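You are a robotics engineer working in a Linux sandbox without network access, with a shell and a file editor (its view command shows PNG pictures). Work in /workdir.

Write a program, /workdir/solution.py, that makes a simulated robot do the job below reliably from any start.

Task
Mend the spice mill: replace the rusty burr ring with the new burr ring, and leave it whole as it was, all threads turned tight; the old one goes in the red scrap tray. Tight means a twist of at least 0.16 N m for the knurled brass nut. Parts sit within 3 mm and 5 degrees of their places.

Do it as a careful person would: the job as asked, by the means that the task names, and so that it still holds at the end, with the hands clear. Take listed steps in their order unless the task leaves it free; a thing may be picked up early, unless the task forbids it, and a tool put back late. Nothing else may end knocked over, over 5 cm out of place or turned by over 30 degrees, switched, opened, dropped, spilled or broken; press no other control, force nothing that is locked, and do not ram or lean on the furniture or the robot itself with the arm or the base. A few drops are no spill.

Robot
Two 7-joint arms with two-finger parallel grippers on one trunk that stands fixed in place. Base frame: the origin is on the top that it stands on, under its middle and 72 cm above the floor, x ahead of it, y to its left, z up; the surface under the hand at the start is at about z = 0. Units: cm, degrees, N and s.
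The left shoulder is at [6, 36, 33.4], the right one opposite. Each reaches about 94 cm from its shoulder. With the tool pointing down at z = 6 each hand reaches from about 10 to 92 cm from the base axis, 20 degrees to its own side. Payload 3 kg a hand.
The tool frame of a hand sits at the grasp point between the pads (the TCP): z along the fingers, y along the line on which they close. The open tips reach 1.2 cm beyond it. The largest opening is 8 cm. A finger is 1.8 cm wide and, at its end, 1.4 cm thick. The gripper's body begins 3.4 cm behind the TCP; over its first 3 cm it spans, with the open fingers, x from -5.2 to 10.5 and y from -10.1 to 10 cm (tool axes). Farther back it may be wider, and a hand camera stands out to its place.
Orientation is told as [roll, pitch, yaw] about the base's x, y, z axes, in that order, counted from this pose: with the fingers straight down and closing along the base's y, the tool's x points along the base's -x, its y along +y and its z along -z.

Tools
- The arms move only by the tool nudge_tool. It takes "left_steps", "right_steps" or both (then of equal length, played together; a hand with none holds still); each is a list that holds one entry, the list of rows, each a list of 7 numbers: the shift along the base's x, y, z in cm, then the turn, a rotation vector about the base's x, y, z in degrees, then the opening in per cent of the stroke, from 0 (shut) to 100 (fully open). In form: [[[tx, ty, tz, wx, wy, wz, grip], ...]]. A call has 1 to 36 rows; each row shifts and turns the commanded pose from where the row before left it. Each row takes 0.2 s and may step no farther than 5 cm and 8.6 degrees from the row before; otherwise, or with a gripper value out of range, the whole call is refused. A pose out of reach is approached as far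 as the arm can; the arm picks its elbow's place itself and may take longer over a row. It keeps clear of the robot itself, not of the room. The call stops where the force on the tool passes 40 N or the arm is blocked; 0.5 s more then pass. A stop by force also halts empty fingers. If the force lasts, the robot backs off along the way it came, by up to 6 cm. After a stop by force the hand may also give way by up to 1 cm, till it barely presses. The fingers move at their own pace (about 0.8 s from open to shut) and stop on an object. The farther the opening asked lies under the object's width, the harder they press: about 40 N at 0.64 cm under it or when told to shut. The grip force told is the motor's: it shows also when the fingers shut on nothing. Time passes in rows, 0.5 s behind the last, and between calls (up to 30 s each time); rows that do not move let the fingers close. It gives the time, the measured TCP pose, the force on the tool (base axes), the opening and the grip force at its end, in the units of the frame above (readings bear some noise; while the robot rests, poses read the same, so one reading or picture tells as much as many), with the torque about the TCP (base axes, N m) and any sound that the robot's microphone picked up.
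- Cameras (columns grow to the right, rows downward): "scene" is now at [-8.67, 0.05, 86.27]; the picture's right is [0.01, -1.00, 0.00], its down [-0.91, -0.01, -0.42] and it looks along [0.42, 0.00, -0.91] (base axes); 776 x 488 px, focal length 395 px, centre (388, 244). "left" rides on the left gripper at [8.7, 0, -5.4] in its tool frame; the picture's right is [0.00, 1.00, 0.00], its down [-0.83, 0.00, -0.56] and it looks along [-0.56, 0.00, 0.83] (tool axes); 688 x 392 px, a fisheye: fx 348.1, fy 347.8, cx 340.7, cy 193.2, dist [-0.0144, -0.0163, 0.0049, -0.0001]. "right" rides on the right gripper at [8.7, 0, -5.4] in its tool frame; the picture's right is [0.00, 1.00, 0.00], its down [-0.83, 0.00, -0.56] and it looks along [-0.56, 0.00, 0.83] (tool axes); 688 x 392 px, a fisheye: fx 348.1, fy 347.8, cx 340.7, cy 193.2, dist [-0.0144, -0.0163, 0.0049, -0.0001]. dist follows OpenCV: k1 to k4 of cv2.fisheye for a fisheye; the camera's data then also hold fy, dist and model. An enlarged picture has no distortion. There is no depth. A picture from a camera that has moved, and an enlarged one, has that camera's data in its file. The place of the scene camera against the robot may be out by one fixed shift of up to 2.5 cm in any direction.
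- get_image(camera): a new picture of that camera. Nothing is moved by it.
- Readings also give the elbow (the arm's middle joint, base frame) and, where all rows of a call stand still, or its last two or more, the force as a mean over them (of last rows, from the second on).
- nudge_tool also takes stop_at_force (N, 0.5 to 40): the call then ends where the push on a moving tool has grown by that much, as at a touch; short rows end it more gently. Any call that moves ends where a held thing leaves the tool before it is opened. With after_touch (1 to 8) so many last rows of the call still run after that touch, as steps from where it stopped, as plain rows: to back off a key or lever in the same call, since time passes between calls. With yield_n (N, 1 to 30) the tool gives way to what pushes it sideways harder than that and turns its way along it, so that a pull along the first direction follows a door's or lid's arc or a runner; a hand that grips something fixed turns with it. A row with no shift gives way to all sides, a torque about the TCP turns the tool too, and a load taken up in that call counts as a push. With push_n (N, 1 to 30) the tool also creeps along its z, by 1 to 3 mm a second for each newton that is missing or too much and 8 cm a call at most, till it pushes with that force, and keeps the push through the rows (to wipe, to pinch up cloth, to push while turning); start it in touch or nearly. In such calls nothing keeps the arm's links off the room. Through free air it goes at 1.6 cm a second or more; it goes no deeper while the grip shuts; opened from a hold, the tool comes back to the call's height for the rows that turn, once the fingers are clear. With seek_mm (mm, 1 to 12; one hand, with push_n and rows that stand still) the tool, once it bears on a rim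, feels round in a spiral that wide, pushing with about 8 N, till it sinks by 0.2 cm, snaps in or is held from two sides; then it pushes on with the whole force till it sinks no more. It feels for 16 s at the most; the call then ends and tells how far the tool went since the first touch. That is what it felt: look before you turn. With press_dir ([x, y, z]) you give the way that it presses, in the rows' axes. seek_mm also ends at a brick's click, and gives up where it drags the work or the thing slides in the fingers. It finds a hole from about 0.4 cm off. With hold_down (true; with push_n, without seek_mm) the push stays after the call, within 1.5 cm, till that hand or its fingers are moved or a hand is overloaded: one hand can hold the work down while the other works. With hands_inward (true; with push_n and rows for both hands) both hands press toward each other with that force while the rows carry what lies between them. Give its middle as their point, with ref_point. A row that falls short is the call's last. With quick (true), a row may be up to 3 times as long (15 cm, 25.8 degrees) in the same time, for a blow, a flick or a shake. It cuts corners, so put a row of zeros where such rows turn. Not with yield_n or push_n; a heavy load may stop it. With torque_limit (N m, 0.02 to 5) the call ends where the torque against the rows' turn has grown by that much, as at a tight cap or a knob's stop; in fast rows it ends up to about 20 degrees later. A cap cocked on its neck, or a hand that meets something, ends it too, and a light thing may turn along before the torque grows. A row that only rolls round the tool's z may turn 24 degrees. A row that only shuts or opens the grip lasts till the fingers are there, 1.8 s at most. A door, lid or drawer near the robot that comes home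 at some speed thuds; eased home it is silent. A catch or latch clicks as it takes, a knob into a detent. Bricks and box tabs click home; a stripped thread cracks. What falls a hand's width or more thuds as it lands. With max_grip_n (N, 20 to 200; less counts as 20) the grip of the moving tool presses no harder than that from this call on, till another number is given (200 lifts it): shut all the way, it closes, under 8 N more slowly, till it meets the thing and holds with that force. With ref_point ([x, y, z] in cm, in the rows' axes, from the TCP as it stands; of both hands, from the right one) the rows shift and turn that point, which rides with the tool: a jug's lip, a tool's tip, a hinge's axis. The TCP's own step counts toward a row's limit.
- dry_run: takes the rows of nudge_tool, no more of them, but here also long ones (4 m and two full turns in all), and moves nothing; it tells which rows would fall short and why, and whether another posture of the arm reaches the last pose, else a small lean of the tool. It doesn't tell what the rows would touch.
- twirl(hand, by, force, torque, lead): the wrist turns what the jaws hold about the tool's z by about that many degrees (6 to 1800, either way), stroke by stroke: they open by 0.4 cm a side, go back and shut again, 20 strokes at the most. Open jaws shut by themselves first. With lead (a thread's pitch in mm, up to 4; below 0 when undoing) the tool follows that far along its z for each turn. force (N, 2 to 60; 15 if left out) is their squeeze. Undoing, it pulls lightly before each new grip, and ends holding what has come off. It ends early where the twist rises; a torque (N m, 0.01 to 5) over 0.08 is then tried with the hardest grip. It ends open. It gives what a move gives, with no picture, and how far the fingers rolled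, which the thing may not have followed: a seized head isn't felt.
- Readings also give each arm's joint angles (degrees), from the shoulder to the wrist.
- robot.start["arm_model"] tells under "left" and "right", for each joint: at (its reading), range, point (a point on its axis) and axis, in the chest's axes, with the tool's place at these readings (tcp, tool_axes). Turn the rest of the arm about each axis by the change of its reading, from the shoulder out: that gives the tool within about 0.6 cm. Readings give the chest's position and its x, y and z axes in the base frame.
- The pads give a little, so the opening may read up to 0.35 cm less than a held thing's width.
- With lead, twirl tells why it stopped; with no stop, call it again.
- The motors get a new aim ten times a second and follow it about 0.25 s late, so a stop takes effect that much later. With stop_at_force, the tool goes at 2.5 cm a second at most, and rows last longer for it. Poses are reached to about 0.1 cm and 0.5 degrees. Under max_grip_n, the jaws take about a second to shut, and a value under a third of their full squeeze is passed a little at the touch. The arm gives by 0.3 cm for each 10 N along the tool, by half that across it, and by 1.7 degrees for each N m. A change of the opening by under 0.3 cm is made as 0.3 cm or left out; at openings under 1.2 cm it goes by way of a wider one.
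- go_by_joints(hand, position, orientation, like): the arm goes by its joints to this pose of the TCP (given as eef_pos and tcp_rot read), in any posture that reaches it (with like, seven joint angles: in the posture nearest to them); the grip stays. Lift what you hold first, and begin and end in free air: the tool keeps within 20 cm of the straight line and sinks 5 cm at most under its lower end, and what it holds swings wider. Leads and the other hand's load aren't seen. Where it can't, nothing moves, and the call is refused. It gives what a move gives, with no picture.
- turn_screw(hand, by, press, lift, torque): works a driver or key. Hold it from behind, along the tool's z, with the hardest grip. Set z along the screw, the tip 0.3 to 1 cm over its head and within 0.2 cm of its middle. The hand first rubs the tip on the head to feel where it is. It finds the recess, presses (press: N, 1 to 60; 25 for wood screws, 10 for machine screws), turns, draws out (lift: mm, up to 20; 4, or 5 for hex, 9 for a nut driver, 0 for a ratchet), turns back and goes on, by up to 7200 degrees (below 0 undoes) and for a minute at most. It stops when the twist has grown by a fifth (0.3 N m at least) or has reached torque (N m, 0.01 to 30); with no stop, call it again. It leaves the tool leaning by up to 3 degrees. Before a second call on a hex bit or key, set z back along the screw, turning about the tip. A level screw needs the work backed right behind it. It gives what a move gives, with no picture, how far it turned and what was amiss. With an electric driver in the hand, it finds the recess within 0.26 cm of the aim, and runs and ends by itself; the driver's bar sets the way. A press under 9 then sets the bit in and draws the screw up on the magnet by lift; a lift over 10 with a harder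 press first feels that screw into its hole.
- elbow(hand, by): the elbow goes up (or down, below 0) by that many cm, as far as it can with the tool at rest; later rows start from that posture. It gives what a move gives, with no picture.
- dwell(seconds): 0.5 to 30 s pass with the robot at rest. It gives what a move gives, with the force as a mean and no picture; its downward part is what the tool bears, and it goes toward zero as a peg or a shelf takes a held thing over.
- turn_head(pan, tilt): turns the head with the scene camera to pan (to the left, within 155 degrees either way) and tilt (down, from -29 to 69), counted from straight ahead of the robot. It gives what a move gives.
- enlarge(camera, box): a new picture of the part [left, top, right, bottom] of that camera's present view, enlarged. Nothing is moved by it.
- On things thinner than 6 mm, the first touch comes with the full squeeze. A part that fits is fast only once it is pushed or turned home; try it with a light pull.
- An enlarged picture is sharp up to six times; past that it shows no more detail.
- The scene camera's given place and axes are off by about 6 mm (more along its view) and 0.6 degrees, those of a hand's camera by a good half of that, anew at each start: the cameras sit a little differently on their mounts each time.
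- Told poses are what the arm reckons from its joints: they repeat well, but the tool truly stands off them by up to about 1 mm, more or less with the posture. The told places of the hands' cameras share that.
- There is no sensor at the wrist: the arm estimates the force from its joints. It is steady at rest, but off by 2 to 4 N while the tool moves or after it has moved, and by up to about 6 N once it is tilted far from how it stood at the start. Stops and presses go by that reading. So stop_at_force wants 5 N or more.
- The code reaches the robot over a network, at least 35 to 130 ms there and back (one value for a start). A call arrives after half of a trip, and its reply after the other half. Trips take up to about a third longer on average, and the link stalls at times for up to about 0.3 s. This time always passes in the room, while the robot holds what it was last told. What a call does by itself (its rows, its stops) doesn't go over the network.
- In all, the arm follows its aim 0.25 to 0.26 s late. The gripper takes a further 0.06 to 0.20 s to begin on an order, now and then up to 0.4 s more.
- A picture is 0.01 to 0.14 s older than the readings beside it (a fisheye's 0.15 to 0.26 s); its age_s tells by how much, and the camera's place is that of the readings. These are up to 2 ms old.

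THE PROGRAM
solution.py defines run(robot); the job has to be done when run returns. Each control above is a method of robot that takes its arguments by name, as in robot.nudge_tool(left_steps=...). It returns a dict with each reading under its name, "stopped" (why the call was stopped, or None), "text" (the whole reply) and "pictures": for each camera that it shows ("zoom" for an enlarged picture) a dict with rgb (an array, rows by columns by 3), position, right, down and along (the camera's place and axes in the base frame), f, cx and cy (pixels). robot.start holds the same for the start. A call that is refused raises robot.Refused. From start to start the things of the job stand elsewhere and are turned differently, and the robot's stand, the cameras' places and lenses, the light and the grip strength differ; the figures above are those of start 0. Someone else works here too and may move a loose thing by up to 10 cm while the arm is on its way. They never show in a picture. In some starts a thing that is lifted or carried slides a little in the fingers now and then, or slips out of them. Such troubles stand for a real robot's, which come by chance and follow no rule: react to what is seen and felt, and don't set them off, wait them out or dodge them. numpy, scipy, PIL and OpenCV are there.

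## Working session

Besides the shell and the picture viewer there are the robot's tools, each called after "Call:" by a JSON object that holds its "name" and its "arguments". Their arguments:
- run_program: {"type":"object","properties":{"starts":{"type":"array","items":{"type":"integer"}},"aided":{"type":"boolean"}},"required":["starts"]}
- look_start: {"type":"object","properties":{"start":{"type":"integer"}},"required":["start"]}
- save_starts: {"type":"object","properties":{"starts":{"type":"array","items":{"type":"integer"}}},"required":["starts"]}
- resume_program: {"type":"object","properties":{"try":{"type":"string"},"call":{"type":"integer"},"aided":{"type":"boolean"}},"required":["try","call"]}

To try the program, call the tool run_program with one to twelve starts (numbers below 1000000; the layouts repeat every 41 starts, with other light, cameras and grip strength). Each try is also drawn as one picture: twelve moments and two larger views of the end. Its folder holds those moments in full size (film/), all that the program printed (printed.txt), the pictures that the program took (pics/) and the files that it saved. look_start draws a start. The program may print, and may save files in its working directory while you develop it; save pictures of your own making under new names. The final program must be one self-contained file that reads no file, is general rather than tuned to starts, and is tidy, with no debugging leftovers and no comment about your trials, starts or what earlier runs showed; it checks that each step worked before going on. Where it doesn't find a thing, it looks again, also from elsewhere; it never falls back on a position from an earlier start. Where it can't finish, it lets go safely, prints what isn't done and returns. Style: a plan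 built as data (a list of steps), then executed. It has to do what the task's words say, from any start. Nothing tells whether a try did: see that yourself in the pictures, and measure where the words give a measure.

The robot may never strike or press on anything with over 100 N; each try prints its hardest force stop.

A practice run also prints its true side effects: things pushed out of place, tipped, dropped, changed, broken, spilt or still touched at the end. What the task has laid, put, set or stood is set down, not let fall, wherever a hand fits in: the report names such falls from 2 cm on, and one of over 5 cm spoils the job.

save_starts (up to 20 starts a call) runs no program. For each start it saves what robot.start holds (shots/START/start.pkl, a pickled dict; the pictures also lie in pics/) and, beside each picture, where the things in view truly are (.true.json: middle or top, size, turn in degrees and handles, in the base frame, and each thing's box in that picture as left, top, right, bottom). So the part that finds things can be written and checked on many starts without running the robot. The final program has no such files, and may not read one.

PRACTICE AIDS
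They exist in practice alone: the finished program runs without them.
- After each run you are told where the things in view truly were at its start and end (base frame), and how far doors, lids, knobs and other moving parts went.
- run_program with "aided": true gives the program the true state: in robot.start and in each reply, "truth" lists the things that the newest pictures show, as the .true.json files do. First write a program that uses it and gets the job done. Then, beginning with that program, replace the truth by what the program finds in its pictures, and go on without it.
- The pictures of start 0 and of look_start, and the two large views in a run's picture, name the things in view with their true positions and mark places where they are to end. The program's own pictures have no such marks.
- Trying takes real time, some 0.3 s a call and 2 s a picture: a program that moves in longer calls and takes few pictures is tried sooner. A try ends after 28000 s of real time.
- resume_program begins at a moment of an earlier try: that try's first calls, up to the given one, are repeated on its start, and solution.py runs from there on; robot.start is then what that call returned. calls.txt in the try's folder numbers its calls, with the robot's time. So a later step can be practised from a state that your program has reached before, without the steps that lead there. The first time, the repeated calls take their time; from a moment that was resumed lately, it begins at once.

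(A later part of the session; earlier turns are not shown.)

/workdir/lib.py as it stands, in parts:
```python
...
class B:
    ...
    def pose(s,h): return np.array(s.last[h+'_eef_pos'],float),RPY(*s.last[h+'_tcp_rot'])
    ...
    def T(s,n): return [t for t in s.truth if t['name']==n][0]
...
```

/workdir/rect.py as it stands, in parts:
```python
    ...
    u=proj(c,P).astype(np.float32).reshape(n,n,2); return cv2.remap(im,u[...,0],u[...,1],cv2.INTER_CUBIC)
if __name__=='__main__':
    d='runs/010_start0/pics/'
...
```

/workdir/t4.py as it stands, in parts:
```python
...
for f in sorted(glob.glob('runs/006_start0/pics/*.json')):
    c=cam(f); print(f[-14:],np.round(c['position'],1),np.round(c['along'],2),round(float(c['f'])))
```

Call:
{"name": "run_program", "arguments": {"starts": [0,42,43,46,49,50,51,55,59,60,63,66], "aided": true}}

```text
start 0: the program ran to its end; ended at 21 s after 19 calls; force stops 0; side effects: none; picture: runs/017_start0/film.png
truly, at the start (base frame, cm): green spice mill middle [24.0, 16.0, 8.6], turned -154.0 degrees; new burr ring middle [28.0, -19.2, 1.1], turned -64.0 degrees; brass hopper middle [24.0, 16.0, 11.7], turned -154.0 degrees; steel crank middle [20.7, 14.4, 16.7], turned -154.0 degrees; knurled brass nut middle [24.0, 16.0, 17.1], turned -154.0 degrees; rusty burr ring middle [24.0, 16.0, 10.1], turned -154.0 degrees; scrap top [38.1, -31.4, 0.4], turned -90.0 degrees; leaflet middle [61.2, 9.8, 13.3], turned -105.0 degrees
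truly, at the end (base frame, cm): green spice mill middle [24.0, 16.0, 8.6], turned -154.0 degrees; new burr ring middle [28.0, -19.2, 1.1], turned -64.0 degrees; brass hopper middle [24.0, 16.0, 11.7], turned -154.0 degrees; steel crank middle [20.7, 14.4, 16.7], turned -154.0 degrees; knurled brass nut middle [24.0, 16.0, 17.1], turned -154.0 degrees; rusty burr ring middle [24.0, 16.0, 10.1], turned -154.0 degrees; scrap top [38.1, -31.4, 0.4], turned -90.0 degrees; leaflet middle [61.2, 9.8, 13.3], turned -105.0 degrees

start 42: the program ran to its end; ended at 21 s after 19 calls; force stops 0; side effects: none; picture: runs/017_start42/film.png
truly, at the start (base frame, cm): green spice mill middle [22.5, 14.3, 8.6], turned -151.0 degrees; new burr ring middle [7.3, 6.9, 1.1], turned 94.0 degrees; brass hopper middle [22.5, 14.3, 11.7], turned -151.0 degrees; steel crank middle [19.2, 12.5, 16.7], turned -151.0 degrees; knurled brass nut middle [22.5, 14.3, 17.1], turned -151.0 degrees; rusty burr ring middle [22.5, 14.3, 10.1], turned -151.0 degrees; scrap top [14.7, -12.7, 0.4], turned 177.0 degrees; leaflet middle [56.0, 22.9, 13.3], turned -89.0 degrees
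truly, at the end (base frame, cm): green spice mill middle [22.5, 14.3, 8.6], turned -151.0 degrees; new burr ring middle [7.3, 6.9, 1.1], turned 94.0 degrees; brass hopper middle [22.5, 14.3, 11.7], turned -151.0 degrees; steel crank middle [19.2, 12.5, 16.7], turned -151.0 degrees; knurled brass nut middle [22.5, 14.3, 17.1], turned -151.0 degrees; rusty burr ring middle [22.5, 14.3, 10.1], turned -151.0 degrees; scrap top [14.7, -12.7, 0.4], turned 177.0 degrees; red scrap tray middle [14.7, -12.7, 1.3], turned 177.0 degrees; leaflet middle [56.0, 22.9, 13.3], turned -89.0 degrees

start 43: the program ran to its end; ended at 6 s after 7 calls; force stops 0; side effects: none; picture: runs/017_start43/film.png
truly, at the start (base frame, cm): green spice mill middle [18.3, -14.6, 8.6], turned -42.0 degrees; new burr ring middle [32.2, -26.1, 1.1], turned 154.0 degrees; brass hopper middle [18.3, -14.6, 11.7], turned -42.0 degrees; steel crank middle [21.1, -17.1, 16.7], turned -42.0 degrees; knurled brass nut middle [18.3, -14.6, 17.1], turned -42.0 degrees; rusty burr ring middle [18.3, -14.6, 10.1], turned -42.0 degrees; scrap top [42.9, -38.9, 0.4], turned -91.0 degrees; leaflet middle [49.5, -0.9, 13.3], turned -47.0 degrees; red scrap tray middle [42.9, -38.9, 1.3], turned -91.0 degrees
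truly, at the end (base frame, cm): green spice mill middle [18.3, -14.6, 8.6], turned -42.0 degrees; new burr ring middle [32.2, -26.1, 1.1], turned 154.0 degrees; brass hopper middle [18.3, -14.6, 11.7], turned -42.0 degrees; steel crank middle [21.1, -17.1, 16.7], turned -42.0 degrees; knurled brass nut middle [18.3, -14.6, 17.1], turned -42.0 degrees; rusty burr ring middle [18.3, -14.6, 10.1], turned -42.0 degrees; scrap top [42.9, -38.9, 0.4], turned -91.0 degrees

start 46: the program ran to its end; ended at 22 s after 19 calls; force stops 0; side effects: none; picture: runs/017_start46/film.png
truly, at the start (base frame, cm): green spice mill middle [22.3, 17.9, 8.6], turned -120.0 degrees; new burr ring middle [1.1, 9.4, 1.1], turned 26.0 degrees; brass hopper middle [22.3, 17.9, 11.7], turned -120.0 degrees; steel crank middle [20.4, 14.7, 16.7], turned -120.0 degrees; knurled brass nut middle [22.3, 17.9, 17.1], turned -120.0 degrees; rusty burr ring middle [22.3, 17.9, 10.1], turned -120.0 degrees; scrap top [21.0, -12.1, 0.4], turned 101.0 degrees; leaflet middle [56.7, 20.9, 13.3], turned -78.0 degrees
truly, at the end (base frame, cm): green spice mill middle [22.3, 17.9, 8.6], turned -120.0 degrees; new burr ring middle [1.1, 9.4, 1.1], turned 26.0 degrees; brass hopper middle [22.3, 17.9, 11.7], turned -120.0 degrees; steel crank middle [20.4, 14.7, 16.7], turned -120.0 degrees; knurled brass nut middle [22.3, 17.9, 17.1], turned -120.0 degrees; rusty burr ring middle [22.3, 17.9, 10.1], turned -120.0 degrees; scrap top [21.0, -12.1, 0.4], turned 101.0 degrees; leaflet middle [56.7, 20.9, 13.3], turned -78.0 degrees; red scrap tray middle [21.0, -12.1, 1.3], turned 101.0 degrees

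start 49: the program ran to its end; ended at 6 s after 7 calls; force stops 0; side effects: none; picture: runs/017_start49/film.png
truly, at the start (base frame, cm): green spice mill middle [28.4, -14.3, 8.6], turned -102.0 degrees; new burr ring middle [17.6, -28.4, 1.1], turned 127.0 degrees; brass hopper middle [28.4, -14.3, 11.7], turned -102.0 degrees; steel crank middle [27.7, -17.9, 16.7], turned -102.0 degrees; knurled brass nut middle [28.4, -14.3, 17.1], turned -102.0 degrees; rusty burr ring middle [28.4, -14.3, 10.1], turned -102.0 degrees; scrap top [34.4, -42.9, 0.4], turned 69.0 degrees; leaflet middle [57.7, -22.8, 13.3], turned -86.0 degrees; red scrap tray middle [34.4, -42.9, 1.3], turned 69.0 degrees
truly, at the end (base frame, cm): green spice mill middle [28.4, -14.3, 8.6], turned -102.0 degrees; new burr ring middle [17.6, -28.4, 1.1], turned 127.0 degrees; brass hopper middle [28.4, -14.3, 11.7], turned -102.0 degrees; steel crank middle [27.7, -17.9, 16.7], turned -102.0 degrees; knurled brass nut middle [28.4, -14.3, 17.1], turned -102.0 degrees; rusty burr ring middle [28.4, -14.3, 10.1], turned -102.0 degrees; scrap top [34.4, -42.9, 0.4], turned 69.0 degrees

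start 50: the program ran to its end; ended at 21 s after 19 calls; force stops 0; side effects: none; picture: runs/017_start50/film.png
truly, at the start (base frame, cm): green spice mill middle [35.4, 32.3, 8.6], turned -59.0 degrees; new burr ring middle [22.1, 19.2, 1.1], turned -22.0 degrees; brass hopper middle [35.4, 32.3, 11.7], turned -59.0 degrees; steel crank middle [37.3, 29.1, 16.7], turned -59.0 degrees; knurled brass nut middle [35.4, 32.3, 17.1], turned -59.0 degrees; rusty burr ring middle [35.4, 32.3, 10.1], turned -59.0 degrees; scrap top [17.8, -7.1, 0.4], turned 72.0 degrees; leaflet middle [57.3, 21.3, 13.3], turned -96.0 degrees
truly, at the end (base frame, cm): green spice mill middle [35.4, 32.3, 8.6], turned -59.0 degrees; new burr ring middle [22.1, 19.2, 1.1], turned -22.0 degrees; brass hopper middle [35.4, 32.3, 11.7], turned -59.0 degrees; steel crank middle [37.3, 29.1, 16.7], turned -59.0 degrees; knurled brass nut middle [35.4, 32.3, 17.1], turned -59.0 degrees; rusty burr ring middle [35.4, 32.3, 10.1], turned -59.0 degrees; scrap top [17.8, -7.1, 0.4], turned 72.0 degrees; leaflet middle [57.3, 21.3, 13.3], turned -96.0 degrees

start 51: the program ran to its end; ended at 6 s after 7 calls; force stops 0; side effects: none; picture: runs/017_start51/film.png
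truly, at the start (base frame, cm): green spice mill middle [28.8, -14.5, 8.6], turned -71.0 degrees; new burr ring middle [29.1, -37.1, 1.1], turned -121.0 degrees; brass hopper middle [28.8, -14.5, 11.7], turned -71.0 degrees; steel crank middle [30.0, -18.0, 16.7], turned -71.0 degrees; knurled brass nut middle [28.8, -14.5, 17.1], turned -71.0 degrees; rusty burr ring middle [28.8, -14.5, 10.1], turned -71.0 degrees; scrap top [27.2, -53.0, 0.4], turned -87.0 degrees; leaflet middle [57.3, -23.2, 13.3], turned -85.0 degrees; red scrap tray middle [27.2, -53.0, 1.3], turned -87.0 degrees
truly, at the end (base frame, cm): green spice mill middle [28.8, -14.5, 8.6], turned -71.0 degrees; new burr ring middle [29.1, -37.1, 1.1], turned -121.0 degrees; brass hopper middle [28.8, -14.5, 11.7], turned -71.0 degrees; steel crank middle [30.0, -18.0, 16.7], turned -71.0 degrees; knurled brass nut middle [28.8, -14.5, 17.1], turned -71.0 degrees; scrap top [27.2, -53.0, 0.4], turned -87.0 degrees

start 55: the program ran to its end; ended at 6 s after 7 calls; force stops 0; side effects: none; picture: runs/017_start55/film.png
truly, at the start (base frame, cm): green spice mill middle [32.4, 11.7, 8.6], turned -91.0 degrees; new burr ring middle [6.2, 19.1, 1.1], turned -4.0 degrees; brass hopper middle [32.4, 11.7, 11.7], turned -91.0 degrees; steel crank middle [32.3, 8.0, 16.7], turned -91.0 degrees; knurled brass nut middle [32.4, 11.7, 17.1], turned -91.0 degrees; rusty burr ring middle [32.4, 11.7, 10.1], turned -91.0 degrees; scrap top [12.3, -12.6, 0.4], turned -67.0 degrees; leaflet middle [53.0, 1.7, 13.3], turned -132.0 degrees
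truly, at the end (base frame, cm): green spice mill middle [32.4, 11.7, 8.6], turned -91.0 degrees; new burr ring middle [6.2, 19.1, 1.1], turned -4.0 degrees; brass hopper middle [32.4, 11.7, 11.7], turned -91.0 degrees; steel crank middle [32.3, 8.0, 16.7], turned -91.0 degrees; knurled brass nut middle [32.4, 11.7, 17.1], turned -91.0 degrees; rusty burr ring middle [32.4, 11.7, 10.1], turned -91.0 degrees; scrap top [12.3, -12.6, 0.4], turned -67.0 degrees

start 59: the program ran to its end; ended at 6 s after 7 calls; force stops 0; side effects: none; picture: runs/017_start59/film.png
truly, at the start (base frame, cm): green spice mill middle [35.6, -10.3, 8.6], turned -72.0 degrees; new burr ring middle [15.3, -10.7, 1.1], turned 131.0 degrees; brass hopper middle [35.6, -10.3, 11.7], turned -72.0 degrees; steel crank middle [36.7, -13.9, 16.7], turned -72.0 degrees; knurled brass nut middle [35.6, -10.3, 17.1], turned -72.0 degrees; rusty burr ring middle [35.6, -10.3, 10.1], turned -72.0 degrees; scrap top [48.2, -39.7, 0.4], turned -8.0 degrees; leaflet middle [51.3, 3.8, 13.3], turned -43.0 degrees; red scrap tray middle [48.2, -39.7, 1.3], turned -8.0 degrees
truly, at the end (base frame, cm): green spice mill middle [35.6, -10.3, 8.6], turned -72.0 degrees; new burr ring middle [15.3, -10.7, 1.1], turned 131.0 degrees; brass hopper middle [35.6, -10.3, 11.7], turned -72.0 degrees; steel crank middle [36.7, -13.9, 16.7], turned -72.0 degrees; knurled brass nut middle [35.6, -10.3, 17.1], turned -72.0 degrees; rusty burr ring middle [35.6, -10.3, 10.1], turned -72.0 degrees; scrap top [48.2, -39.7, 0.4], turned -8.0 degrees

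start 60: the program ran to its end; ended at 6 s after 7 calls; force stops 0; side effects: none; picture: runs/017_start60/film.png
truly, at the start (base frame, cm): green spice mill middle [36.7, -33.2, 8.6], turned -62.0 degrees; new burr ring middle [23.8, -40.1, 1.1], turned -178.0 degrees; brass hopper middle [36.7, -33.2, 11.7], turned -62.0 degrees; steel crank middle [38.4, -36.5, 16.7], turned -62.0 degrees; knurled brass nut middle [36.7, -33.2, 17.1], turned -62.0 degrees; rusty burr ring middle [36.7, -33.2, 10.1], turned -62.0 degrees; scrap top [24.3, -61.2, 0.4], turned -68.0 degrees; leaflet middle [59.5, -17.4, 13.3], turned -83.0 degrees; red scrap tray middle [24.3, -61.2, 1.3], turned -68.0 degrees
truly, at the end (base frame, cm): green spice mill middle [36.7, -33.2, 8.6], turned -62.0 degrees; new burr ring middle [23.8, -40.1, 1.1], turned -178.0 degrees; brass hopper middle [36.7, -33.2, 11.7], turned -62.0 degrees; steel crank middle [38.4, -36.5, 16.7], turned -62.0 degrees; knurled brass nut middle [36.7, -33.2, 17.1], turned -62.0 degrees; rusty burr ring middle [36.7, -33.2, 10.1], turned -62.0 degrees; scrap top [24.3, -61.2, 0.4], turned -68.0 degrees

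start 63: the program ran to its end; ended at 6 s after 7 calls; force stops 0; side effects: none; picture: runs/017_start63/film.png
truly, at the start (base frame, cm): green spice mill middle [26.7, -13.1, 8.6], turned -126.0 degrees; new burr ring middle [34.9, -36.5, 1.1], turned -104.0 degrees; brass hopper middle [26.7, -13.1, 11.7], turned -126.0 degrees; steel crank middle [24.4, -16.1, 16.7], turned -126.0 degrees; knurled brass nut middle [26.7, -13.1, 17.1], turned -126.0 degrees; rusty burr ring middle [26.7, -13.1, 10.1], turned -126.0 degrees; scrap top [28.6, -65.4, 0.4], turned -76.0 degrees; leaflet middle [52.8, -17.9, 13.3], turned -98.0 degrees
truly, at the end (base frame, cm): green spice mill middle [26.7, -13.1, 8.6], turned -126.0 degrees; new burr ring middle [34.9, -36.5, 1.1], turned -104.0 degrees; brass hopper middle [26.7, -13.1, 11.7], turned -126.0 degrees; steel crank middle [24.4, -16.1, 16.7], turned -126.0 degrees; knurled brass nut middle [26.7, -13.1, 17.1], turned -126.0 degrees; scrap top [28.6, -65.4, 0.4], turned -76.0 degrees

start 66: the program ran to its end; ended at 6 s after 7 calls; force stops 0; side effects: none; picture: runs/017_start66/film.png
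truly, at the start (base frame, cm): green spice mill middle [21.7, -27.4, 8.6], turned -38.0 degrees; new burr ring middle [31.5, -19.1, 1.1], turned 39.0 degrees; brass hopper middle [21.7, -27.4, 11.7], turned -38.0 degrees; steel crank middle [24.7, -29.7, 16.7], turned -38.0 degrees; knurled brass nut middle [21.7, -27.4, 17.1], turned -38.0 degrees; rusty burr ring middle [21.7, -27.4, 10.1], turned -38.0 degrees; scrap top [57.3, -31.1, 0.4], turned 154.0 degrees; leaflet middle [43.5, 4.6, 13.3], turned -26.0 degrees; red scrap tray middle [57.3, -31.1, 1.3], turned 154.0 degrees
truly, at the end (base frame, cm): green spice mill middle [21.7, -27.4, 8.6], turned -38.0 degrees; new burr ring middle [31.5, -19.1, 1.1], turned 39.0 degrees; brass hopper middle [21.7, -27.4, 11.7], turned -38.0 degrees; steel crank middle [24.7, -29.7, 16.7], turned -38.0 degrees; knurled brass nut middle [21.7, -27.4, 17.1], turned -38.0 degrees; rusty burr ring middle [21.7, -27.4, 10.1], turned -38.0 degrees; scrap top [57.3, -31.1, 0.4], turned 154.0 degrees
```

```bash
cd /workdir && mkdir -p src && cat > src/p0.py <<'EOF'
"""Mend the spice mill: take it apart, swap the burr ring and put it together again.

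Lengths are in cm, angles in degrees, forces in N, all in the robot's base frame.
"""
from dataclasses import dataclass, field

import cv2
import numpy as np
from scipy.spatial.transform import Rotation

UP = np.array([0.0, 0.0, 1.0])
TOOL_DOWN = np.diag([-1.0, 1.0, -1.0])


class Setback(Exception):
    """A step has not worked; it may be tried again."""


class DeadEnd(Exception):
    """The job cannot go on."""


# ------------------------------------------------------------------ geometry

def turn(vector):
    """The rotation matrix of a rotation vector in degrees."""
    return Rotation.from_rotvec(vector, degrees=True).as_matrix()


def spin(angle):
    """A turn about the vertical."""
    return turn(UP * angle)


def tool_axes(yaw, tilt=0.0):
    """The axes of a hand that is turned by yaw and leans by tilt, camera uppermost."""
    return spin(yaw) @ turn([0.0, tilt, 0.0]) @ TOOL_DOWN


def wrap(angle, period=360.0):
    return (angle + period / 2) % period - period / 2


def circle(radius, z=0.0, count=36):
    angle = np.arange(count) * 2 * np.pi / count
    return np.column_stack([radius * np.cos(angle), radius * np.sin(angle), np.full(count, z)])


def lattice(*axes):
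    """All combinations of the given coordinates, one to a row."""
    return np.stack(np.meshgrid(*axes, indexing="ij"), -1).reshape(-1, len(axes))


@dataclass
class Pose:
    place: np.ndarray
    axes: np.ndarray = field(default_factory=lambda: np.eye(3))

    @staticmethod
    def upright(x, y, z=0.0, yaw=0.0):
        return Pose(np.array([x, y, z], float), spin(yaw))

    def __matmul__(self, other):
        return Pose(self.apply(other.place), self.axes @ other.axes)

    def inverse(self):
        return Pose(-self.place @ self.axes, self.axes.T)

    def apply(self, points):
        return points @ self.axes.T + self.place

    def local(self, points):
        return (points - self.place) @ self.axes

    def shifted(self, by):
        return Pose(self.place + by, self.axes)

    def raised(self, by):
        return self.shifted(UP * by)

    @property
    def yaw(self):
        """Where the y axis points, counted from the base's y."""
        return np.degrees(np.arctan2(-self.axes[0, 1], self.axes[1, 1]))

    @property
    def lean(self):
        return np.degrees(np.arccos(np.clip(self.axes[2, 2], -1, 1)))


# -------------------------------------------------------------------- shapes

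@dataclass
class Shape:
    """A turned part with its origin on its axis, at its foot."""
    rims: list = field(default_factory=list)     # round edges: (radius, z)
    sides: list = field(default_factory=list)    # cylinders seen in outline: (radius, z0, z1)
    lines: list = field(default_factory=list)    # straight edges, which tell its yaw: (a, b)
    tubes: list = field(default_factory=list)    # its bulk: (inner radius, outer radius, z0, z1)
    boxes: list = field(default_factory=list)    # more bulk: (low corner, high corner)

    def edges(self, eye, round_ones=True, straight_ones=True):
        """Points on the edges and their directions, for an eye at that place."""
        points, ways = [], []
        segments = list(self.lines) if straight_ones else []
        if round_ones:
            for radius, z in self.rims:
                rim = circle(radius, z, int(30 + 14 * radius))
                points.append(rim)
                ways.append(np.cross(UP, rim) / radius)
            distance, bearing = np.hypot(*eye[:2]), np.arctan2(eye[1], eye[0])
            for radius, z0, z1 in self.sides:
                for side in (-1, 1) if distance > 1.5 * radius else ():
                    angle = bearing + side * np.arccos(radius / distance)
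                    x, y = radius * np.cos(angle), radius * np.sin(angle)
                    segments.append(((x, y, z0), (x, y, z1)))
        for a, b in np.array(segments, float):
            length = np.linalg.norm(b - a)
            share = np.linspace(0.12, 0.88, int(5 + 3 * length))[:, None]
            points.append(a + share * (b - a))
            ways.append(np.tile((b - a) / length, (len(share), 1)))
        return np.vstack(points), np.vstack(ways)

    def hides(self, points, eye, skin=0.04):
        """Which of the points this shape hides from the eye."""
        ray = eye - points
        ray[np.abs(ray) < 1e-9] = 1e-9
        hidden = np.zeros(len(points), bool)
        nearest = -(points[:, :2] * ray[:, :2]).sum(1) / (ray[:, :2] ** 2).sum(1)

        def radius(t):
            return np.hypot(*(points[:, :2] + t[:, None] * ray[:, :2]).T)

        for inner, outer, z0, z1 in self.tubes:
            t = np.clip((np.array([[z0 + skin], [z1 - skin]]) - points[:, 2]) / ray[:, 2], 0, 1)
            t0, t1 = t.min(0), t.max(0)
            hidden |= ((t1 > t0) & (radius(np.clip(nearest, t0, t1)) < outer - skin)
                       & (np.maximum(radius(t0), radius(t1)) > inner + skin))
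        for low, high in np.array(self.boxes, float):
            t = (np.array([[low + skin], [high - skin]]) - points) / ray
            hidden |= np.maximum(t.min(0).max(1), 0) < np.minimum(t.max(0).min(1), 1)
        return hidden


def both_sides(lines):
    """These lines and their mirror images across the part's x axis."""
    return lines + [tuple((x, -y, z) for x, y, z in line) for line in lines]


def both_ends(lines):
    """These lines and their mirror images across the part's y axis."""
    return lines + [tuple((-x, y, z) for x, y, z in line) for line in lines]


def square(half, z):
    return (both_ends([((half, -half, z), (half, half, z))])
            + both_sides([((-half, half, z), (half, half, z))]))


EOF
cat > src/p1.py <<'EOF'
MILL = Shape(
    rims=[(6.0, 0.7), (3.9, 8.9), (2.47, 10.0), (2.17, 10.0)],
    sides=[(0.55, 11.5, 14.7)],
    lines=(both_sides(both_ends([((0.37, 2.14, 10.0), (0.37, 2.44, 10.0)), ((0.37, 2.44, 9.0), (0.37, 2.44, 10.0))]))
           + square(0.45, 15.98)),
    tubes=[(0, 6.0, 0, 0.7), (0, 3.4, 0, 8.3), (0, 3.9, 8.3, 9.0), (2.17, 2.47, 9.0, 10.0),
           (0, 0.55, 9.0, 14.8), (0, 0.45, 14.8, 16.1), (0, 0.3, 16.1, 17.3)])
RING = Shape(
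    rims=[(2.1, 2.25), (1.65, 2.25), (2.1, 0.0), (1.2, 0.0)],
    sides=[(2.1, 0.1, 2.2)],
    lines=both_sides(both_ends([((0.3, 2.1, 0.9), (0.3, 2.45, 0.9)), ((0.3, 2.45, 0.1), (0.3, 2.45, 0.9))])
                     + [((-0.3, 2.45, 0.9), (0.3, 2.45, 0.9))]),
    tubes=[(1.65, 2.1, 0, 2.25), (1.42, 2.1, 0, 1.1)],
    boxes=[((-0.3, 2.0, 0.1), (0.3, 2.45, 0.9)), ((-0.3, -2.45, 0.1), (0.3, -2.0, 0.9))])
HOPPER = Shape(
    rims=[(2.94, 5.1), (2.58, 5.3), (2.9, 0.0)],
    sides=[(2.88, 0.5, 4.7)],
    tubes=[(2.58, 2.9, 0, 5.3), (1.7, 2.6, 2.4, 2.6)])
CRANK = Shape(
    rims=[(1.3, 1.35), (1.3, 0.0)],
    sides=[(1.3, 0.1, 1.3)],
    lines=square(0.485, 1.4) + both_sides([((1.5, 0.7, 0.5), (6.5, 0.7, 0.5))]),
    tubes=[(0.55, 1.3, 0, 1.4)],
    boxes=[((1.0, -0.7, 0.2), (8.3, 0.7, 0.5)), ((6.6, -1.0, 0.5), (8.6, 1.0, 3.8))])
NUT = Shape(
    rims=[(1.35, 1.5), (1.35, 0.4)],
    sides=[(1.37, 0.45, 1.45)],
    tubes=[(0, 0.9, 0, 1.7), (0, 1.35, 0.4, 1.5)])


def fingers(gap):
    """The two fingers in the tool's frame."""
    return Shape(boxes=[((-1.0, gap / 2 - 0.05, -3.4), (1.0, gap / 2 + 2.2, 1.25)),
                        ((-1.0, -gap / 2 - 2.2, -3.4), (1.0, 0.05 - gap / 2, 1.25))])


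EOF
cat > src/p2.py <<'EOF'
# -------------------------------------------------------------------- vision

class View:
    """A picture with its camera. `mount` is the camera's own offset: a shift and a turn."""

    EDGE = 0.035    # the slope of log brightness, per pixel, that counts as a clear edge

    def __init__(self, shot, mount=np.zeros(6)):
        self.shot, self.mount = shot, mount
        self.rgb = np.ascontiguousarray(shot["rgb"], np.uint8)
        self.size = np.array(self.rgb.shape[1::-1])
        self.told = Pose(np.array(shot["position"], float),
                         np.column_stack([shot[key] for key in ("right", "down", "along")]))
        self.tone = cv2.GaussianBlur(np.log(self.rgb.astype(np.float32) + 30), (0, 0), 1.0)

    def camera(self, mount=None):
        mount = self.mount if mount is None else mount
        return self.told @ Pose(mount[:3], turn(mount[3:]))

    def project(self, points, mount=None):
        x, y, z = np.moveaxis(self.camera(mount).local(points), -1, 0)
        scale = 1 / np.maximum(z, 1e-3)
        if self.shot.get("model") == "fisheye":
            radius = np.hypot(x, y) + 1e-9
            angle = np.minimum(np.arctan2(radius, z), 1.4)
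            scale = angle * np.polyval([*self.shot["dist"][::-1], 1], angle ** 2) / radius
        return np.stack([self.shot["cx"] + self.shot["f"] * scale * x,
                         self.shot["cy"] + self.shot.get("fy", self.shot["f"]) * scale * y], -1)

    def shows(self, pixels, border=3):
        return ((pixels >= border) & (pixels < self.size - 1 - border)).all(-1)

    def pixels_per_cm(self, point):
        return self.shot["f"] / np.linalg.norm(point - self.told.place)

    def pick(self, picture, pixels):
        """The values of a picture of this view's size at the nearest pixels."""
        column, row = np.moveaxis(np.clip(np.rint(pixels), 0, self.size - 1).astype(int), -1, 0)
        return picture[row, column]

    def outline(self, shape, pose, others=(), **which):
        """The shape's edge points in sight: in its own frame, as pixels, and their normals."""
        eye = self.camera().place
        points, ways = shape.edges(pose.local(eye), **which)
        world = pose.apply(points)
        pixels = self.project(world)
        along = self.project(world + 0.01 * ways @ pose.axes.T) - pixels
        length = np.linalg.norm(along, axis=1)
        seen = self.shows(pixels) & (length > 0.002 * self.pixels_per_cm(pose.place))
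        for blocker, where in [(shape, pose), *others]:
            seen &= ~blocker.hides(where.local(world), where.local(eye))
        return points[seen], pixels[seen], along[seen, ::-1] * [1, -1] / length[seen, None]

    def edges_near(self, pixels, normals, reach):
        """For each pixel: how far along its normal the likeliest edge lies, and how clear it is."""
        steps = np.arange(-int(reach) - 3, int(reach) + 4)
        profile = 0
        for aside in (-2, 0, 2):
            at = (pixels + aside * normals[:, ::-1] * [1, -1])[:, None] + steps[:, None] * normals[:, None]
            profile = profile + cv2.remap(self.tone, at.astype(np.float32), None, cv2.INTER_LINEAR,
                                          borderMode=cv2.BORDER_REPLICATE) / 3
        slope = np.sqrt(((profile[:, 2:] - profile[:, :-2]) ** 2).mean(2)) / 2
        before, here, after = slope[:, :-2], slope[:, 1:-1], slope[:, 2:]
        clear = np.tanh(here / self.EDGE) ** 2 * (here >= before) * (here > after)
        best = np.arange(len(pixels)), np.argmax(clear * np.exp(-2 * (steps[2:-2] / reach) ** 2), 1)
        bend = np.minimum(before[best] - 2 * here[best] + after[best], -1e-6)
        offset = steps[2:-2][best[1]] + np.clip((before[best] - after[best]) / (2 * bend), -0.5, 0.5)
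        return offset, clear[best]

    def edge_maps(self, slack):
        """For eight directions: how clear an edge lies within `slack` pixels of each pixel."""
        gx, gy = (cv2.Sobel(self.tone, cv2.CV_32F, *order, scale=1 / 8) for order in ((1, 0), (0, 1)))
        xx, xy, yy = (cv2.GaussianBlur(t.mean(2), (0, 0), 1.0) for t in (gx * gx, gx * gy, gy * gy))
        spread = np.ones((2 * int(slack) + 1,) * 2, np.uint8)
        maps = []
        for angle in np.arange(8) * np.pi / 8:
            c, s = np.cos(angle), np.sin(angle)
            across = np.maximum(c * c * xx + 2 * c * s * xy + s * s * yy, 0)
            sharp = np.sqrt(across) - 2 * np.sqrt(np.maximum(xx + yy - across, 0))
            maps.append(cv2.dilate(np.tanh(np.maximum(sharp, 0) / self.EDGE).astype(np.float32), spread))
        return np.stack(maps, -1)


def match(view, shape, pose, others=(), **which):
    """The share of the shape's edges that the picture bears out."""
    _, pixels, normals = view.outline(shape, pose, others, **which)
    if len(pixels) < 8:
        return 0.0
    slack = max(1.2, 0.04 * view.pixels_per_cm(pose.place))
    offset, clear = view.edges_near(pixels, normals, 2 * slack)
    return float(np.mean(clear * np.exp(-0.5 * (offset / slack) ** 2)))


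def search(view, shape, pose, radius, others=(), count=3):
    """The likeliest poses of a shape that is shifted level by up to `radius`."""
    step = max(0.06, radius / 60)
    scale = view.pixels_per_cm(pose.place)
    maps = view.edge_maps(max(1, 0.6 * step * scale))
    points, _, normals = view.outline(shape, pose, others, straight_ones=False)
    if len(points) < 20:
        return []
    keep = np.linspace(0, len(points) - 1, min(len(points), 110)).astype(int)
    bins = np.rint(np.arctan2(normals[keep, 1], normals[keep, 0]) * 8 / np.pi).astype(int) % 8
    span = np.arange(-radius, radius + step / 2, step)
    shifts = lattice(span, span, [0.0])
    score = np.zeros(len(shifts))
    for point, direction in zip(pose.apply(points[keep]), bins):
        pixels = view.project(point + shifts)
        score += view.pick(maps[..., direction], pixels) * view.shows(pixels)
    score = cv2.GaussianBlur(score.reshape(len(span), -1), (0, 0), 0.7).ravel()
    found = []
    for _ in range(count):
        shift = shifts[np.argmax(score)]
        found.append(pose.shifted(shift))
        score[np.linalg.norm(shifts - shift, axis=1) < max(0.4, 4 * step)] = -1
    return found


def search_yaw(view, shape, pose, span, others=()):
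    """The pose, turned about its axis by up to `span`, that suits the straight edges best."""
    poses = [Pose(pose.place, pose.axes @ spin(by)) for by in np.arange(-span, span + 1, 2.0)]
    maps = view.edge_maps(max(1, 0.04 * view.pixels_per_cm(pose.place)))
    scores = []
    for turned in poses:
        _, pixels, normals = view.outline(shape, turned, others, round_ones=False)
        bins = np.rint(np.arctan2(normals[:, 1], normals[:, 0]) * 8 / np.pi).astype(int) % 8
        scores.append(view.pick(maps, pixels)[np.arange(len(bins)), bins].sum() / (len(bins) + 10))
    return poses[int(np.argmax(np.convolve(scores, [1, 2, 1], "same")))]


def fit(views, shape, pose, doubt, others=(), mount_doubt=(0,) * 6, reach=0.2):
    """Draws a shape onto the edges of the pictures and returns its pose and the camera's mount.

    `doubt` tells how far the given pose may be out in x, y, z and in its turns about them,
    `mount_doubt` the same for the camera; what has no doubt stays as it is.
    """
    doubts = np.array([*doubt, *mount_doubt], float)
    free = np.flatnonzero(doubts)
    first_mount = views[0].mount
    pivot = pose.apply(UP * shape.rims[0][1])

    def unpack(values):
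        change = np.zeros(12)
        change[free] = values * doubts[free]
        rotation = turn(change[3:6])
        place = pivot + change[:3] + rotation @ (pose.place - pivot)
        return Pose(place, rotation @ pose.axes), first_mount + change[6:]

    def misses(values):
        moved, mount = unpack(values)
        return np.concatenate([((view.project(moved.apply(points), mount) - goals) * normals).sum(1)
                               for view, points, goals, normals in pairs])

    values = np.zeros(len(free))
    for window in np.geomspace(reach, 0.06, 7):
        moved, mount = unpack(values)
        pairs, weights, widths = [], [], []
        for view in views:
            view.mount = mount
            points, pixels, normals = view.outline(shape, moved, others)
            if len(points) < 20:
                continue
            scale = view.pixels_per_cm(pivot)
            width = max(2.5, window * scale)
            offset, clear = view.edges_near(pixels, normals, width)
            pairs.append((view, points, pixels + offset[:, None] * normals, normals))
            weights.append(clear * 30 / len(points) / max(0.4, 0.015 * scale) ** 2)
            widths.append(np.full(len(points), 0.4 * width))
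        if not pairs:
            break
        weights, widths = np.concatenate(weights), np.concatenate(widths)
        for _ in range(3):
            miss = misses(values)
            slopes = np.column_stack([(misses(values + 0.01 * unit) - miss) / 0.01 for unit in np.eye(len(free))])
            weighted = slopes.T * (weights / (1 + (miss / widths) ** 2) ** 2)
            values = values - np.linalg.solve(weighted @ slopes + np.eye(len(free)), weighted @ miss + values)
    return unpack(values)


EOF
cat > dev.py <<'EOF'
import json,pickle,glob,sys,time
for _f in sorted(glob.glob('/workdir/src/p*.py')): exec(compile(open(_f).read(),_f,'exec'))
def shot(f):
    c={k:np.array(v) if isinstance(v,list) else v for k,v in json.load(open(f[:-4]+'.json')).items()}
    c['rgb']=cv2.imread(f)[...,::-1]; return c
def draw(view,items,others=(),gain=.7,col=((0,255,255),(255,0,255),(0,0,255),(255,255,255)),up=1):
    o=(255*(view.rgb/255.)**gain).astype(np.uint8); o=cv2.resize(o,None,fx=up,fy=up,interpolation=cv2.INTER_CUBIC)
    for i,(s,p) in enumerate(items):
        for u in view.outline(s,p,[x for x in items if x[0] is not s]+list(others))[1]:
            cv2.circle(o,tuple(np.rint(((u+.5)*up-.5)*16).astype(int).tolist()),16,col[i%4],-1,cv2.LINE_AA,4)
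    return o
def save(ims,cols,name='a',w=None):
    if w: ims=[cv2.resize(i,(w,int(i.shape[0]*w/i.shape[1])),interpolation=cv2.INTER_AREA) for i in ims]
    H=max(i.shape[0] for i in ims);W=max(i.shape[1] for i in ims); o=np.zeros((H*((len(ims)+cols-1)//cols),W*cols,3),np.uint8)
    for k,i in enumerate(ims): o[k//cols*H:k//cols*H+i.shape[0],k%cols*W:k%cols*W+i.shape[1]]=i
    cv2.imwrite(f'/workdir/pics/{name}.png',o[...,::-1])
np.set_printoptions(precision=3,suppress=True,linewidth=160)
EOF
cat > t5.py <<'EOF'
exec(open('dev.py').read())
ims=[]
for s in (0,50):
    d=pickle.load(open(f'runs/017_start{s}/survey.pkl','rb')); T=d['truth']['green spice mill']; M=Pose.upright(*T['centre'][:2],0,T['yaw'])
    items=[(MILL,M),(HOPPER,M.raised(9)),(CRANK,M.raised(14.8)),(NUT,M.raised(16.2))]
    for p,c in d['cal'][:2]: ims.append(draw(View(c),items))
save(ims,2)
EOF
python t5.py
```

```text
(no output)
```

View /workdir/pics/a.png

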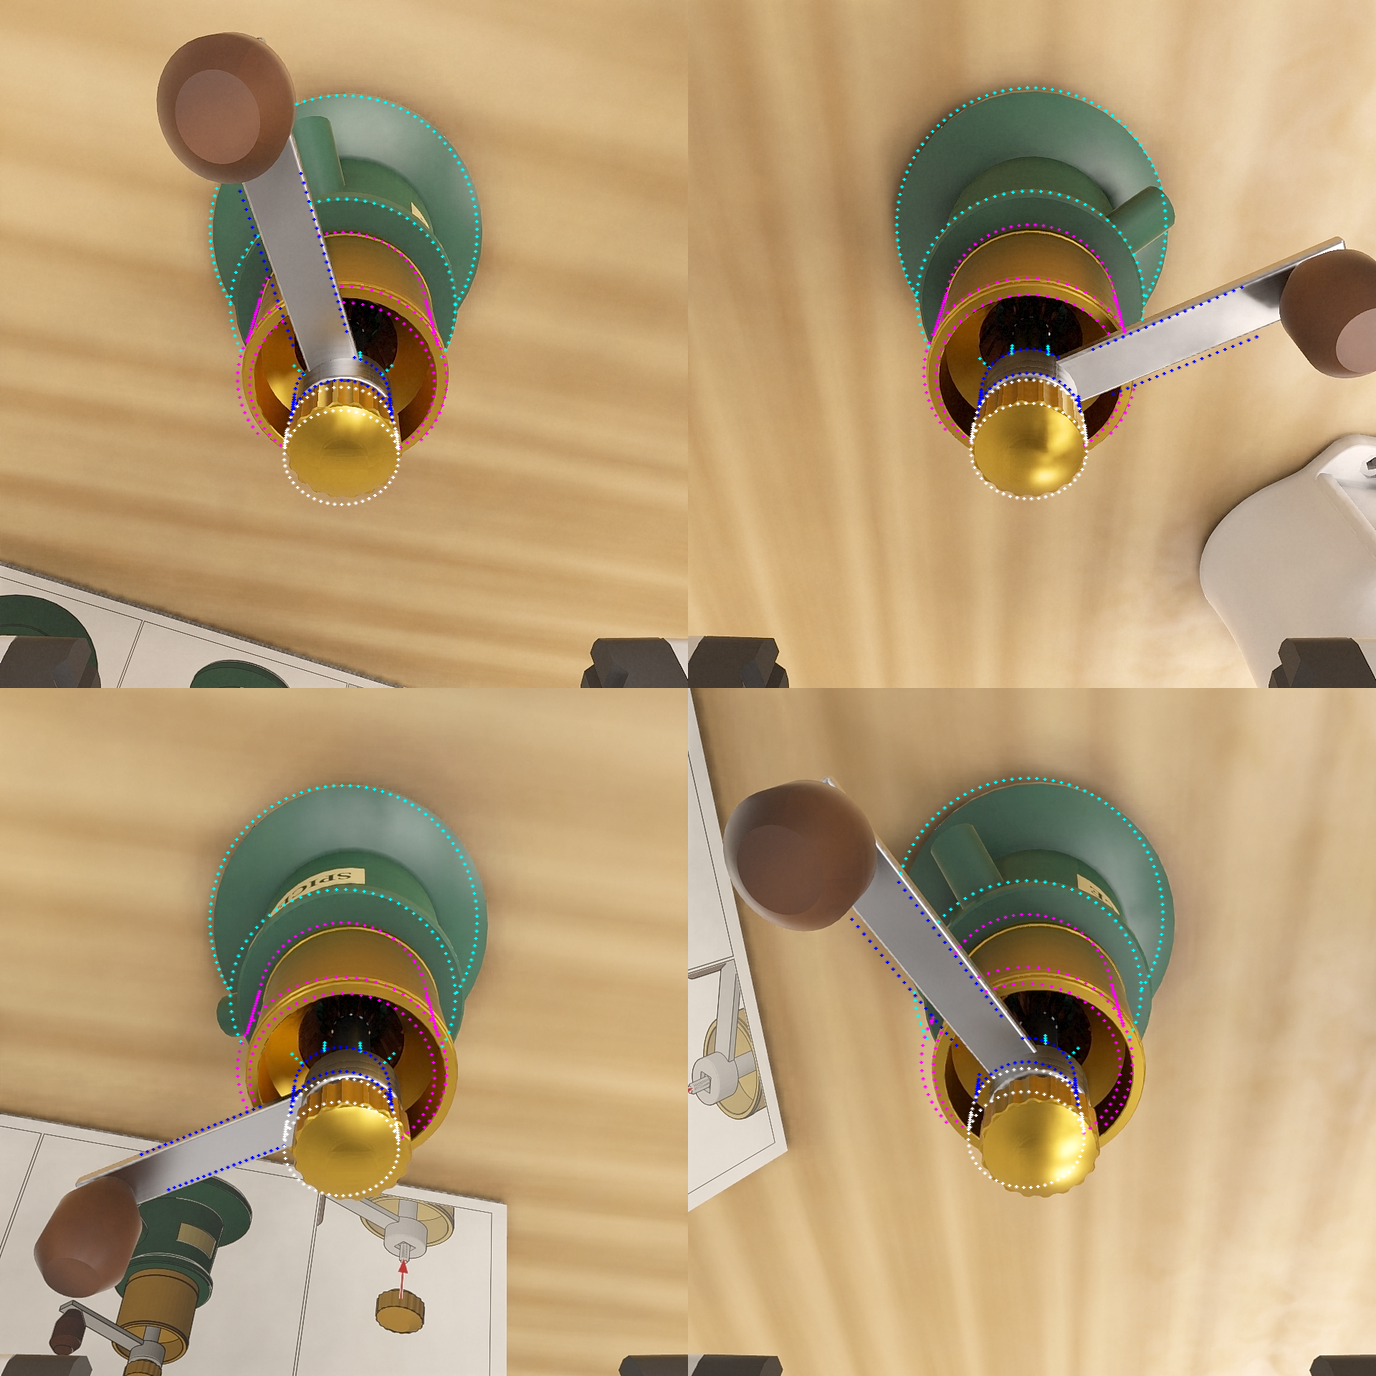

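```bash
cd /workdir && python - <<'EOF'
s=open('src/p0.py').read()
s=s.replace('''    def edges(self, eye, round_ones''','''    def topped(self, other, z):
        """This shape with another one standing on it at that height."""
        return Shape(self.rims + [(r, at + z) for r, at in other.rims],
                     self.sides + [(r, z0 + z, z1 + z) for r, z0, z1 in other.sides],
                     self.lines + [np.add(line, UP * z) for line in other.lines],
                     self.tubes + [(r0, r1, z0 + z, z1 + z) for r0, r1, z0, z1 in other.tubes],
                     self.boxes + [np.add(box, UP * z) for box in other.boxes])

    def edges(self, eye, round_ones''')
open('src/p0.py','w').write(s)
EOF
cat > t6.py <<'EOF'
exec(open('dev.py').read())
W=MILL.topped(HOPPER,9).topped(CRANK,14.8).topped(NUT,16.2)
cal={}
for s in (0,42,46,50):
    d=pickle.load(open(f'runs/017_start{s}/survey.pkl','rb')); T=d['truth']['green spice mill']; M=Pose.upright(*T['centre'][:2],0,T['yaw'])
    V=[View(c) for p,c in d['cal']]; t=time.time()
    P,m=fit(V,W,M,(1,1,0,0,0,3),mount_doubt=(.3,.3,.3,.35,.35,.35),reach=.5)
    P,m=fit(V,W,P,(1,1,0,0,0,3),mount_doubt=(.3,.3,.3,.35,.35,.35),reach=.15)
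    print(s,P.place-M.place,round(P.yaw-M.yaw,2),m,[round(match(v,W,P),2) for v in V],round(time.time()-t,1)); cal[s]=(V,P,m)
def acc(items,rs,zs,shape):
    out=np.zeros((len(zs),len(rs))); n=out+3
    a=circle(1,0,48)
    for v,P in items:
        gx,gy=(cv2.Sobel(v.tone,cv2.CV_32F,*o,scale=1/8) for o in ((1,0),(0,1))); eye=P.local(v.camera().place)
        for u in a:
            g=lattice(zs,rs); pts=g[:,1:]*u+g[:,:1]*UP; px=v.project(P.apply(pts)); t=v.project(P.apply(pts+.01*np.cross(UP,u)))-px; t/=np.linalg.norm(t,axis=1)[:,None]
            ok=v.shows(px)&~shape.hides(pts,eye,.25); m=px.reshape(len(zs),len(rs),2).astype(np.float32)
            e=cv2.remap(gx,m,None,1).reshape(-1,3)*t[:,1:]-cv2.remap(gy,m,None,1).reshape(-1,3)*t[:,:1]
            out+=(np.tanh(np.sqrt((e**2).mean(1))/.08)*ok).reshape(out.shape); n+=ok.reshape(out.shape)
    o=cv2.applyColorMap(np.clip(out/n*330,0,255).astype(np.uint8),cv2.COLORMAP_INFERNO)[::-1,:,::-1]; k=520//len(rs); o=cv2.resize(o,None,fx=k,fy=k,interpolation=cv2.INTER_CUBIC)
    for r in np.arange(np.ceil(rs[0]*5)/5,rs[-1],.2):
        x=int((r-rs[0])/(rs[1]-rs[0])*k+k/2); cv2.putText(o,'%.1f'%r,(x-10,12),0,.4,(0,255,0))
        for z in np.arange(np.ceil(zs[0]*5)/5,zs[-1],.2):
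            y=int((zs[-1]-z)/(zs[1]-zs[0])*k+k/2); cv2.circle(o,(x,y),1,(0,255,0),-1); cv2.putText(o,'%.1f'%z,(0,y+4),0,.4,(0,255,0))
    return o
if __name__=='__main__':
    it=[(v,P) for V,P,m in cal.values() for v in V]; L=lambda c:np.arange(c-.65,c+.65,.02)
    save([acc(it,L(r),L(z),W) for r,z in ((5.9,.55),(3.8,8.7),(2.8,9.1),(2.75,14.1),(1.3,17.6),(1.3,16.3))],3)
    pickle.dump({s:c[2] for s,c in cal.items()},open('mounts.pkl','wb'))
EOF
python t6.py
```

```text
0 [-0.04   0.126  0.   ] 0.44 [ 0.097  0.152 -0.18   0.021 -0.158 -0.179] [0.68, 0.6, 0.66, 0.69] 0.3
42 [0.01  0.119 0.   ] 1.51 [-0.211  0.127 -0.937  0.002  0.19   0.198] [0.58, 0.63, 0.69, 0.63] 0.3
46 [ 0.016 -0.022  0.   ] -2.47 [ 0.111 -0.031 -0.163 -0.401 -0.182 -0.19 ] [0.18, 0.16, 0.22, 0.23] 0.3
50 [-0.111  0.034  0.   ] 1.35 [-0.116 -0.088  0.27   0.306 -0.307 -0.081] [0.6, 0.61, 0.68, 0.64] 0.3
```

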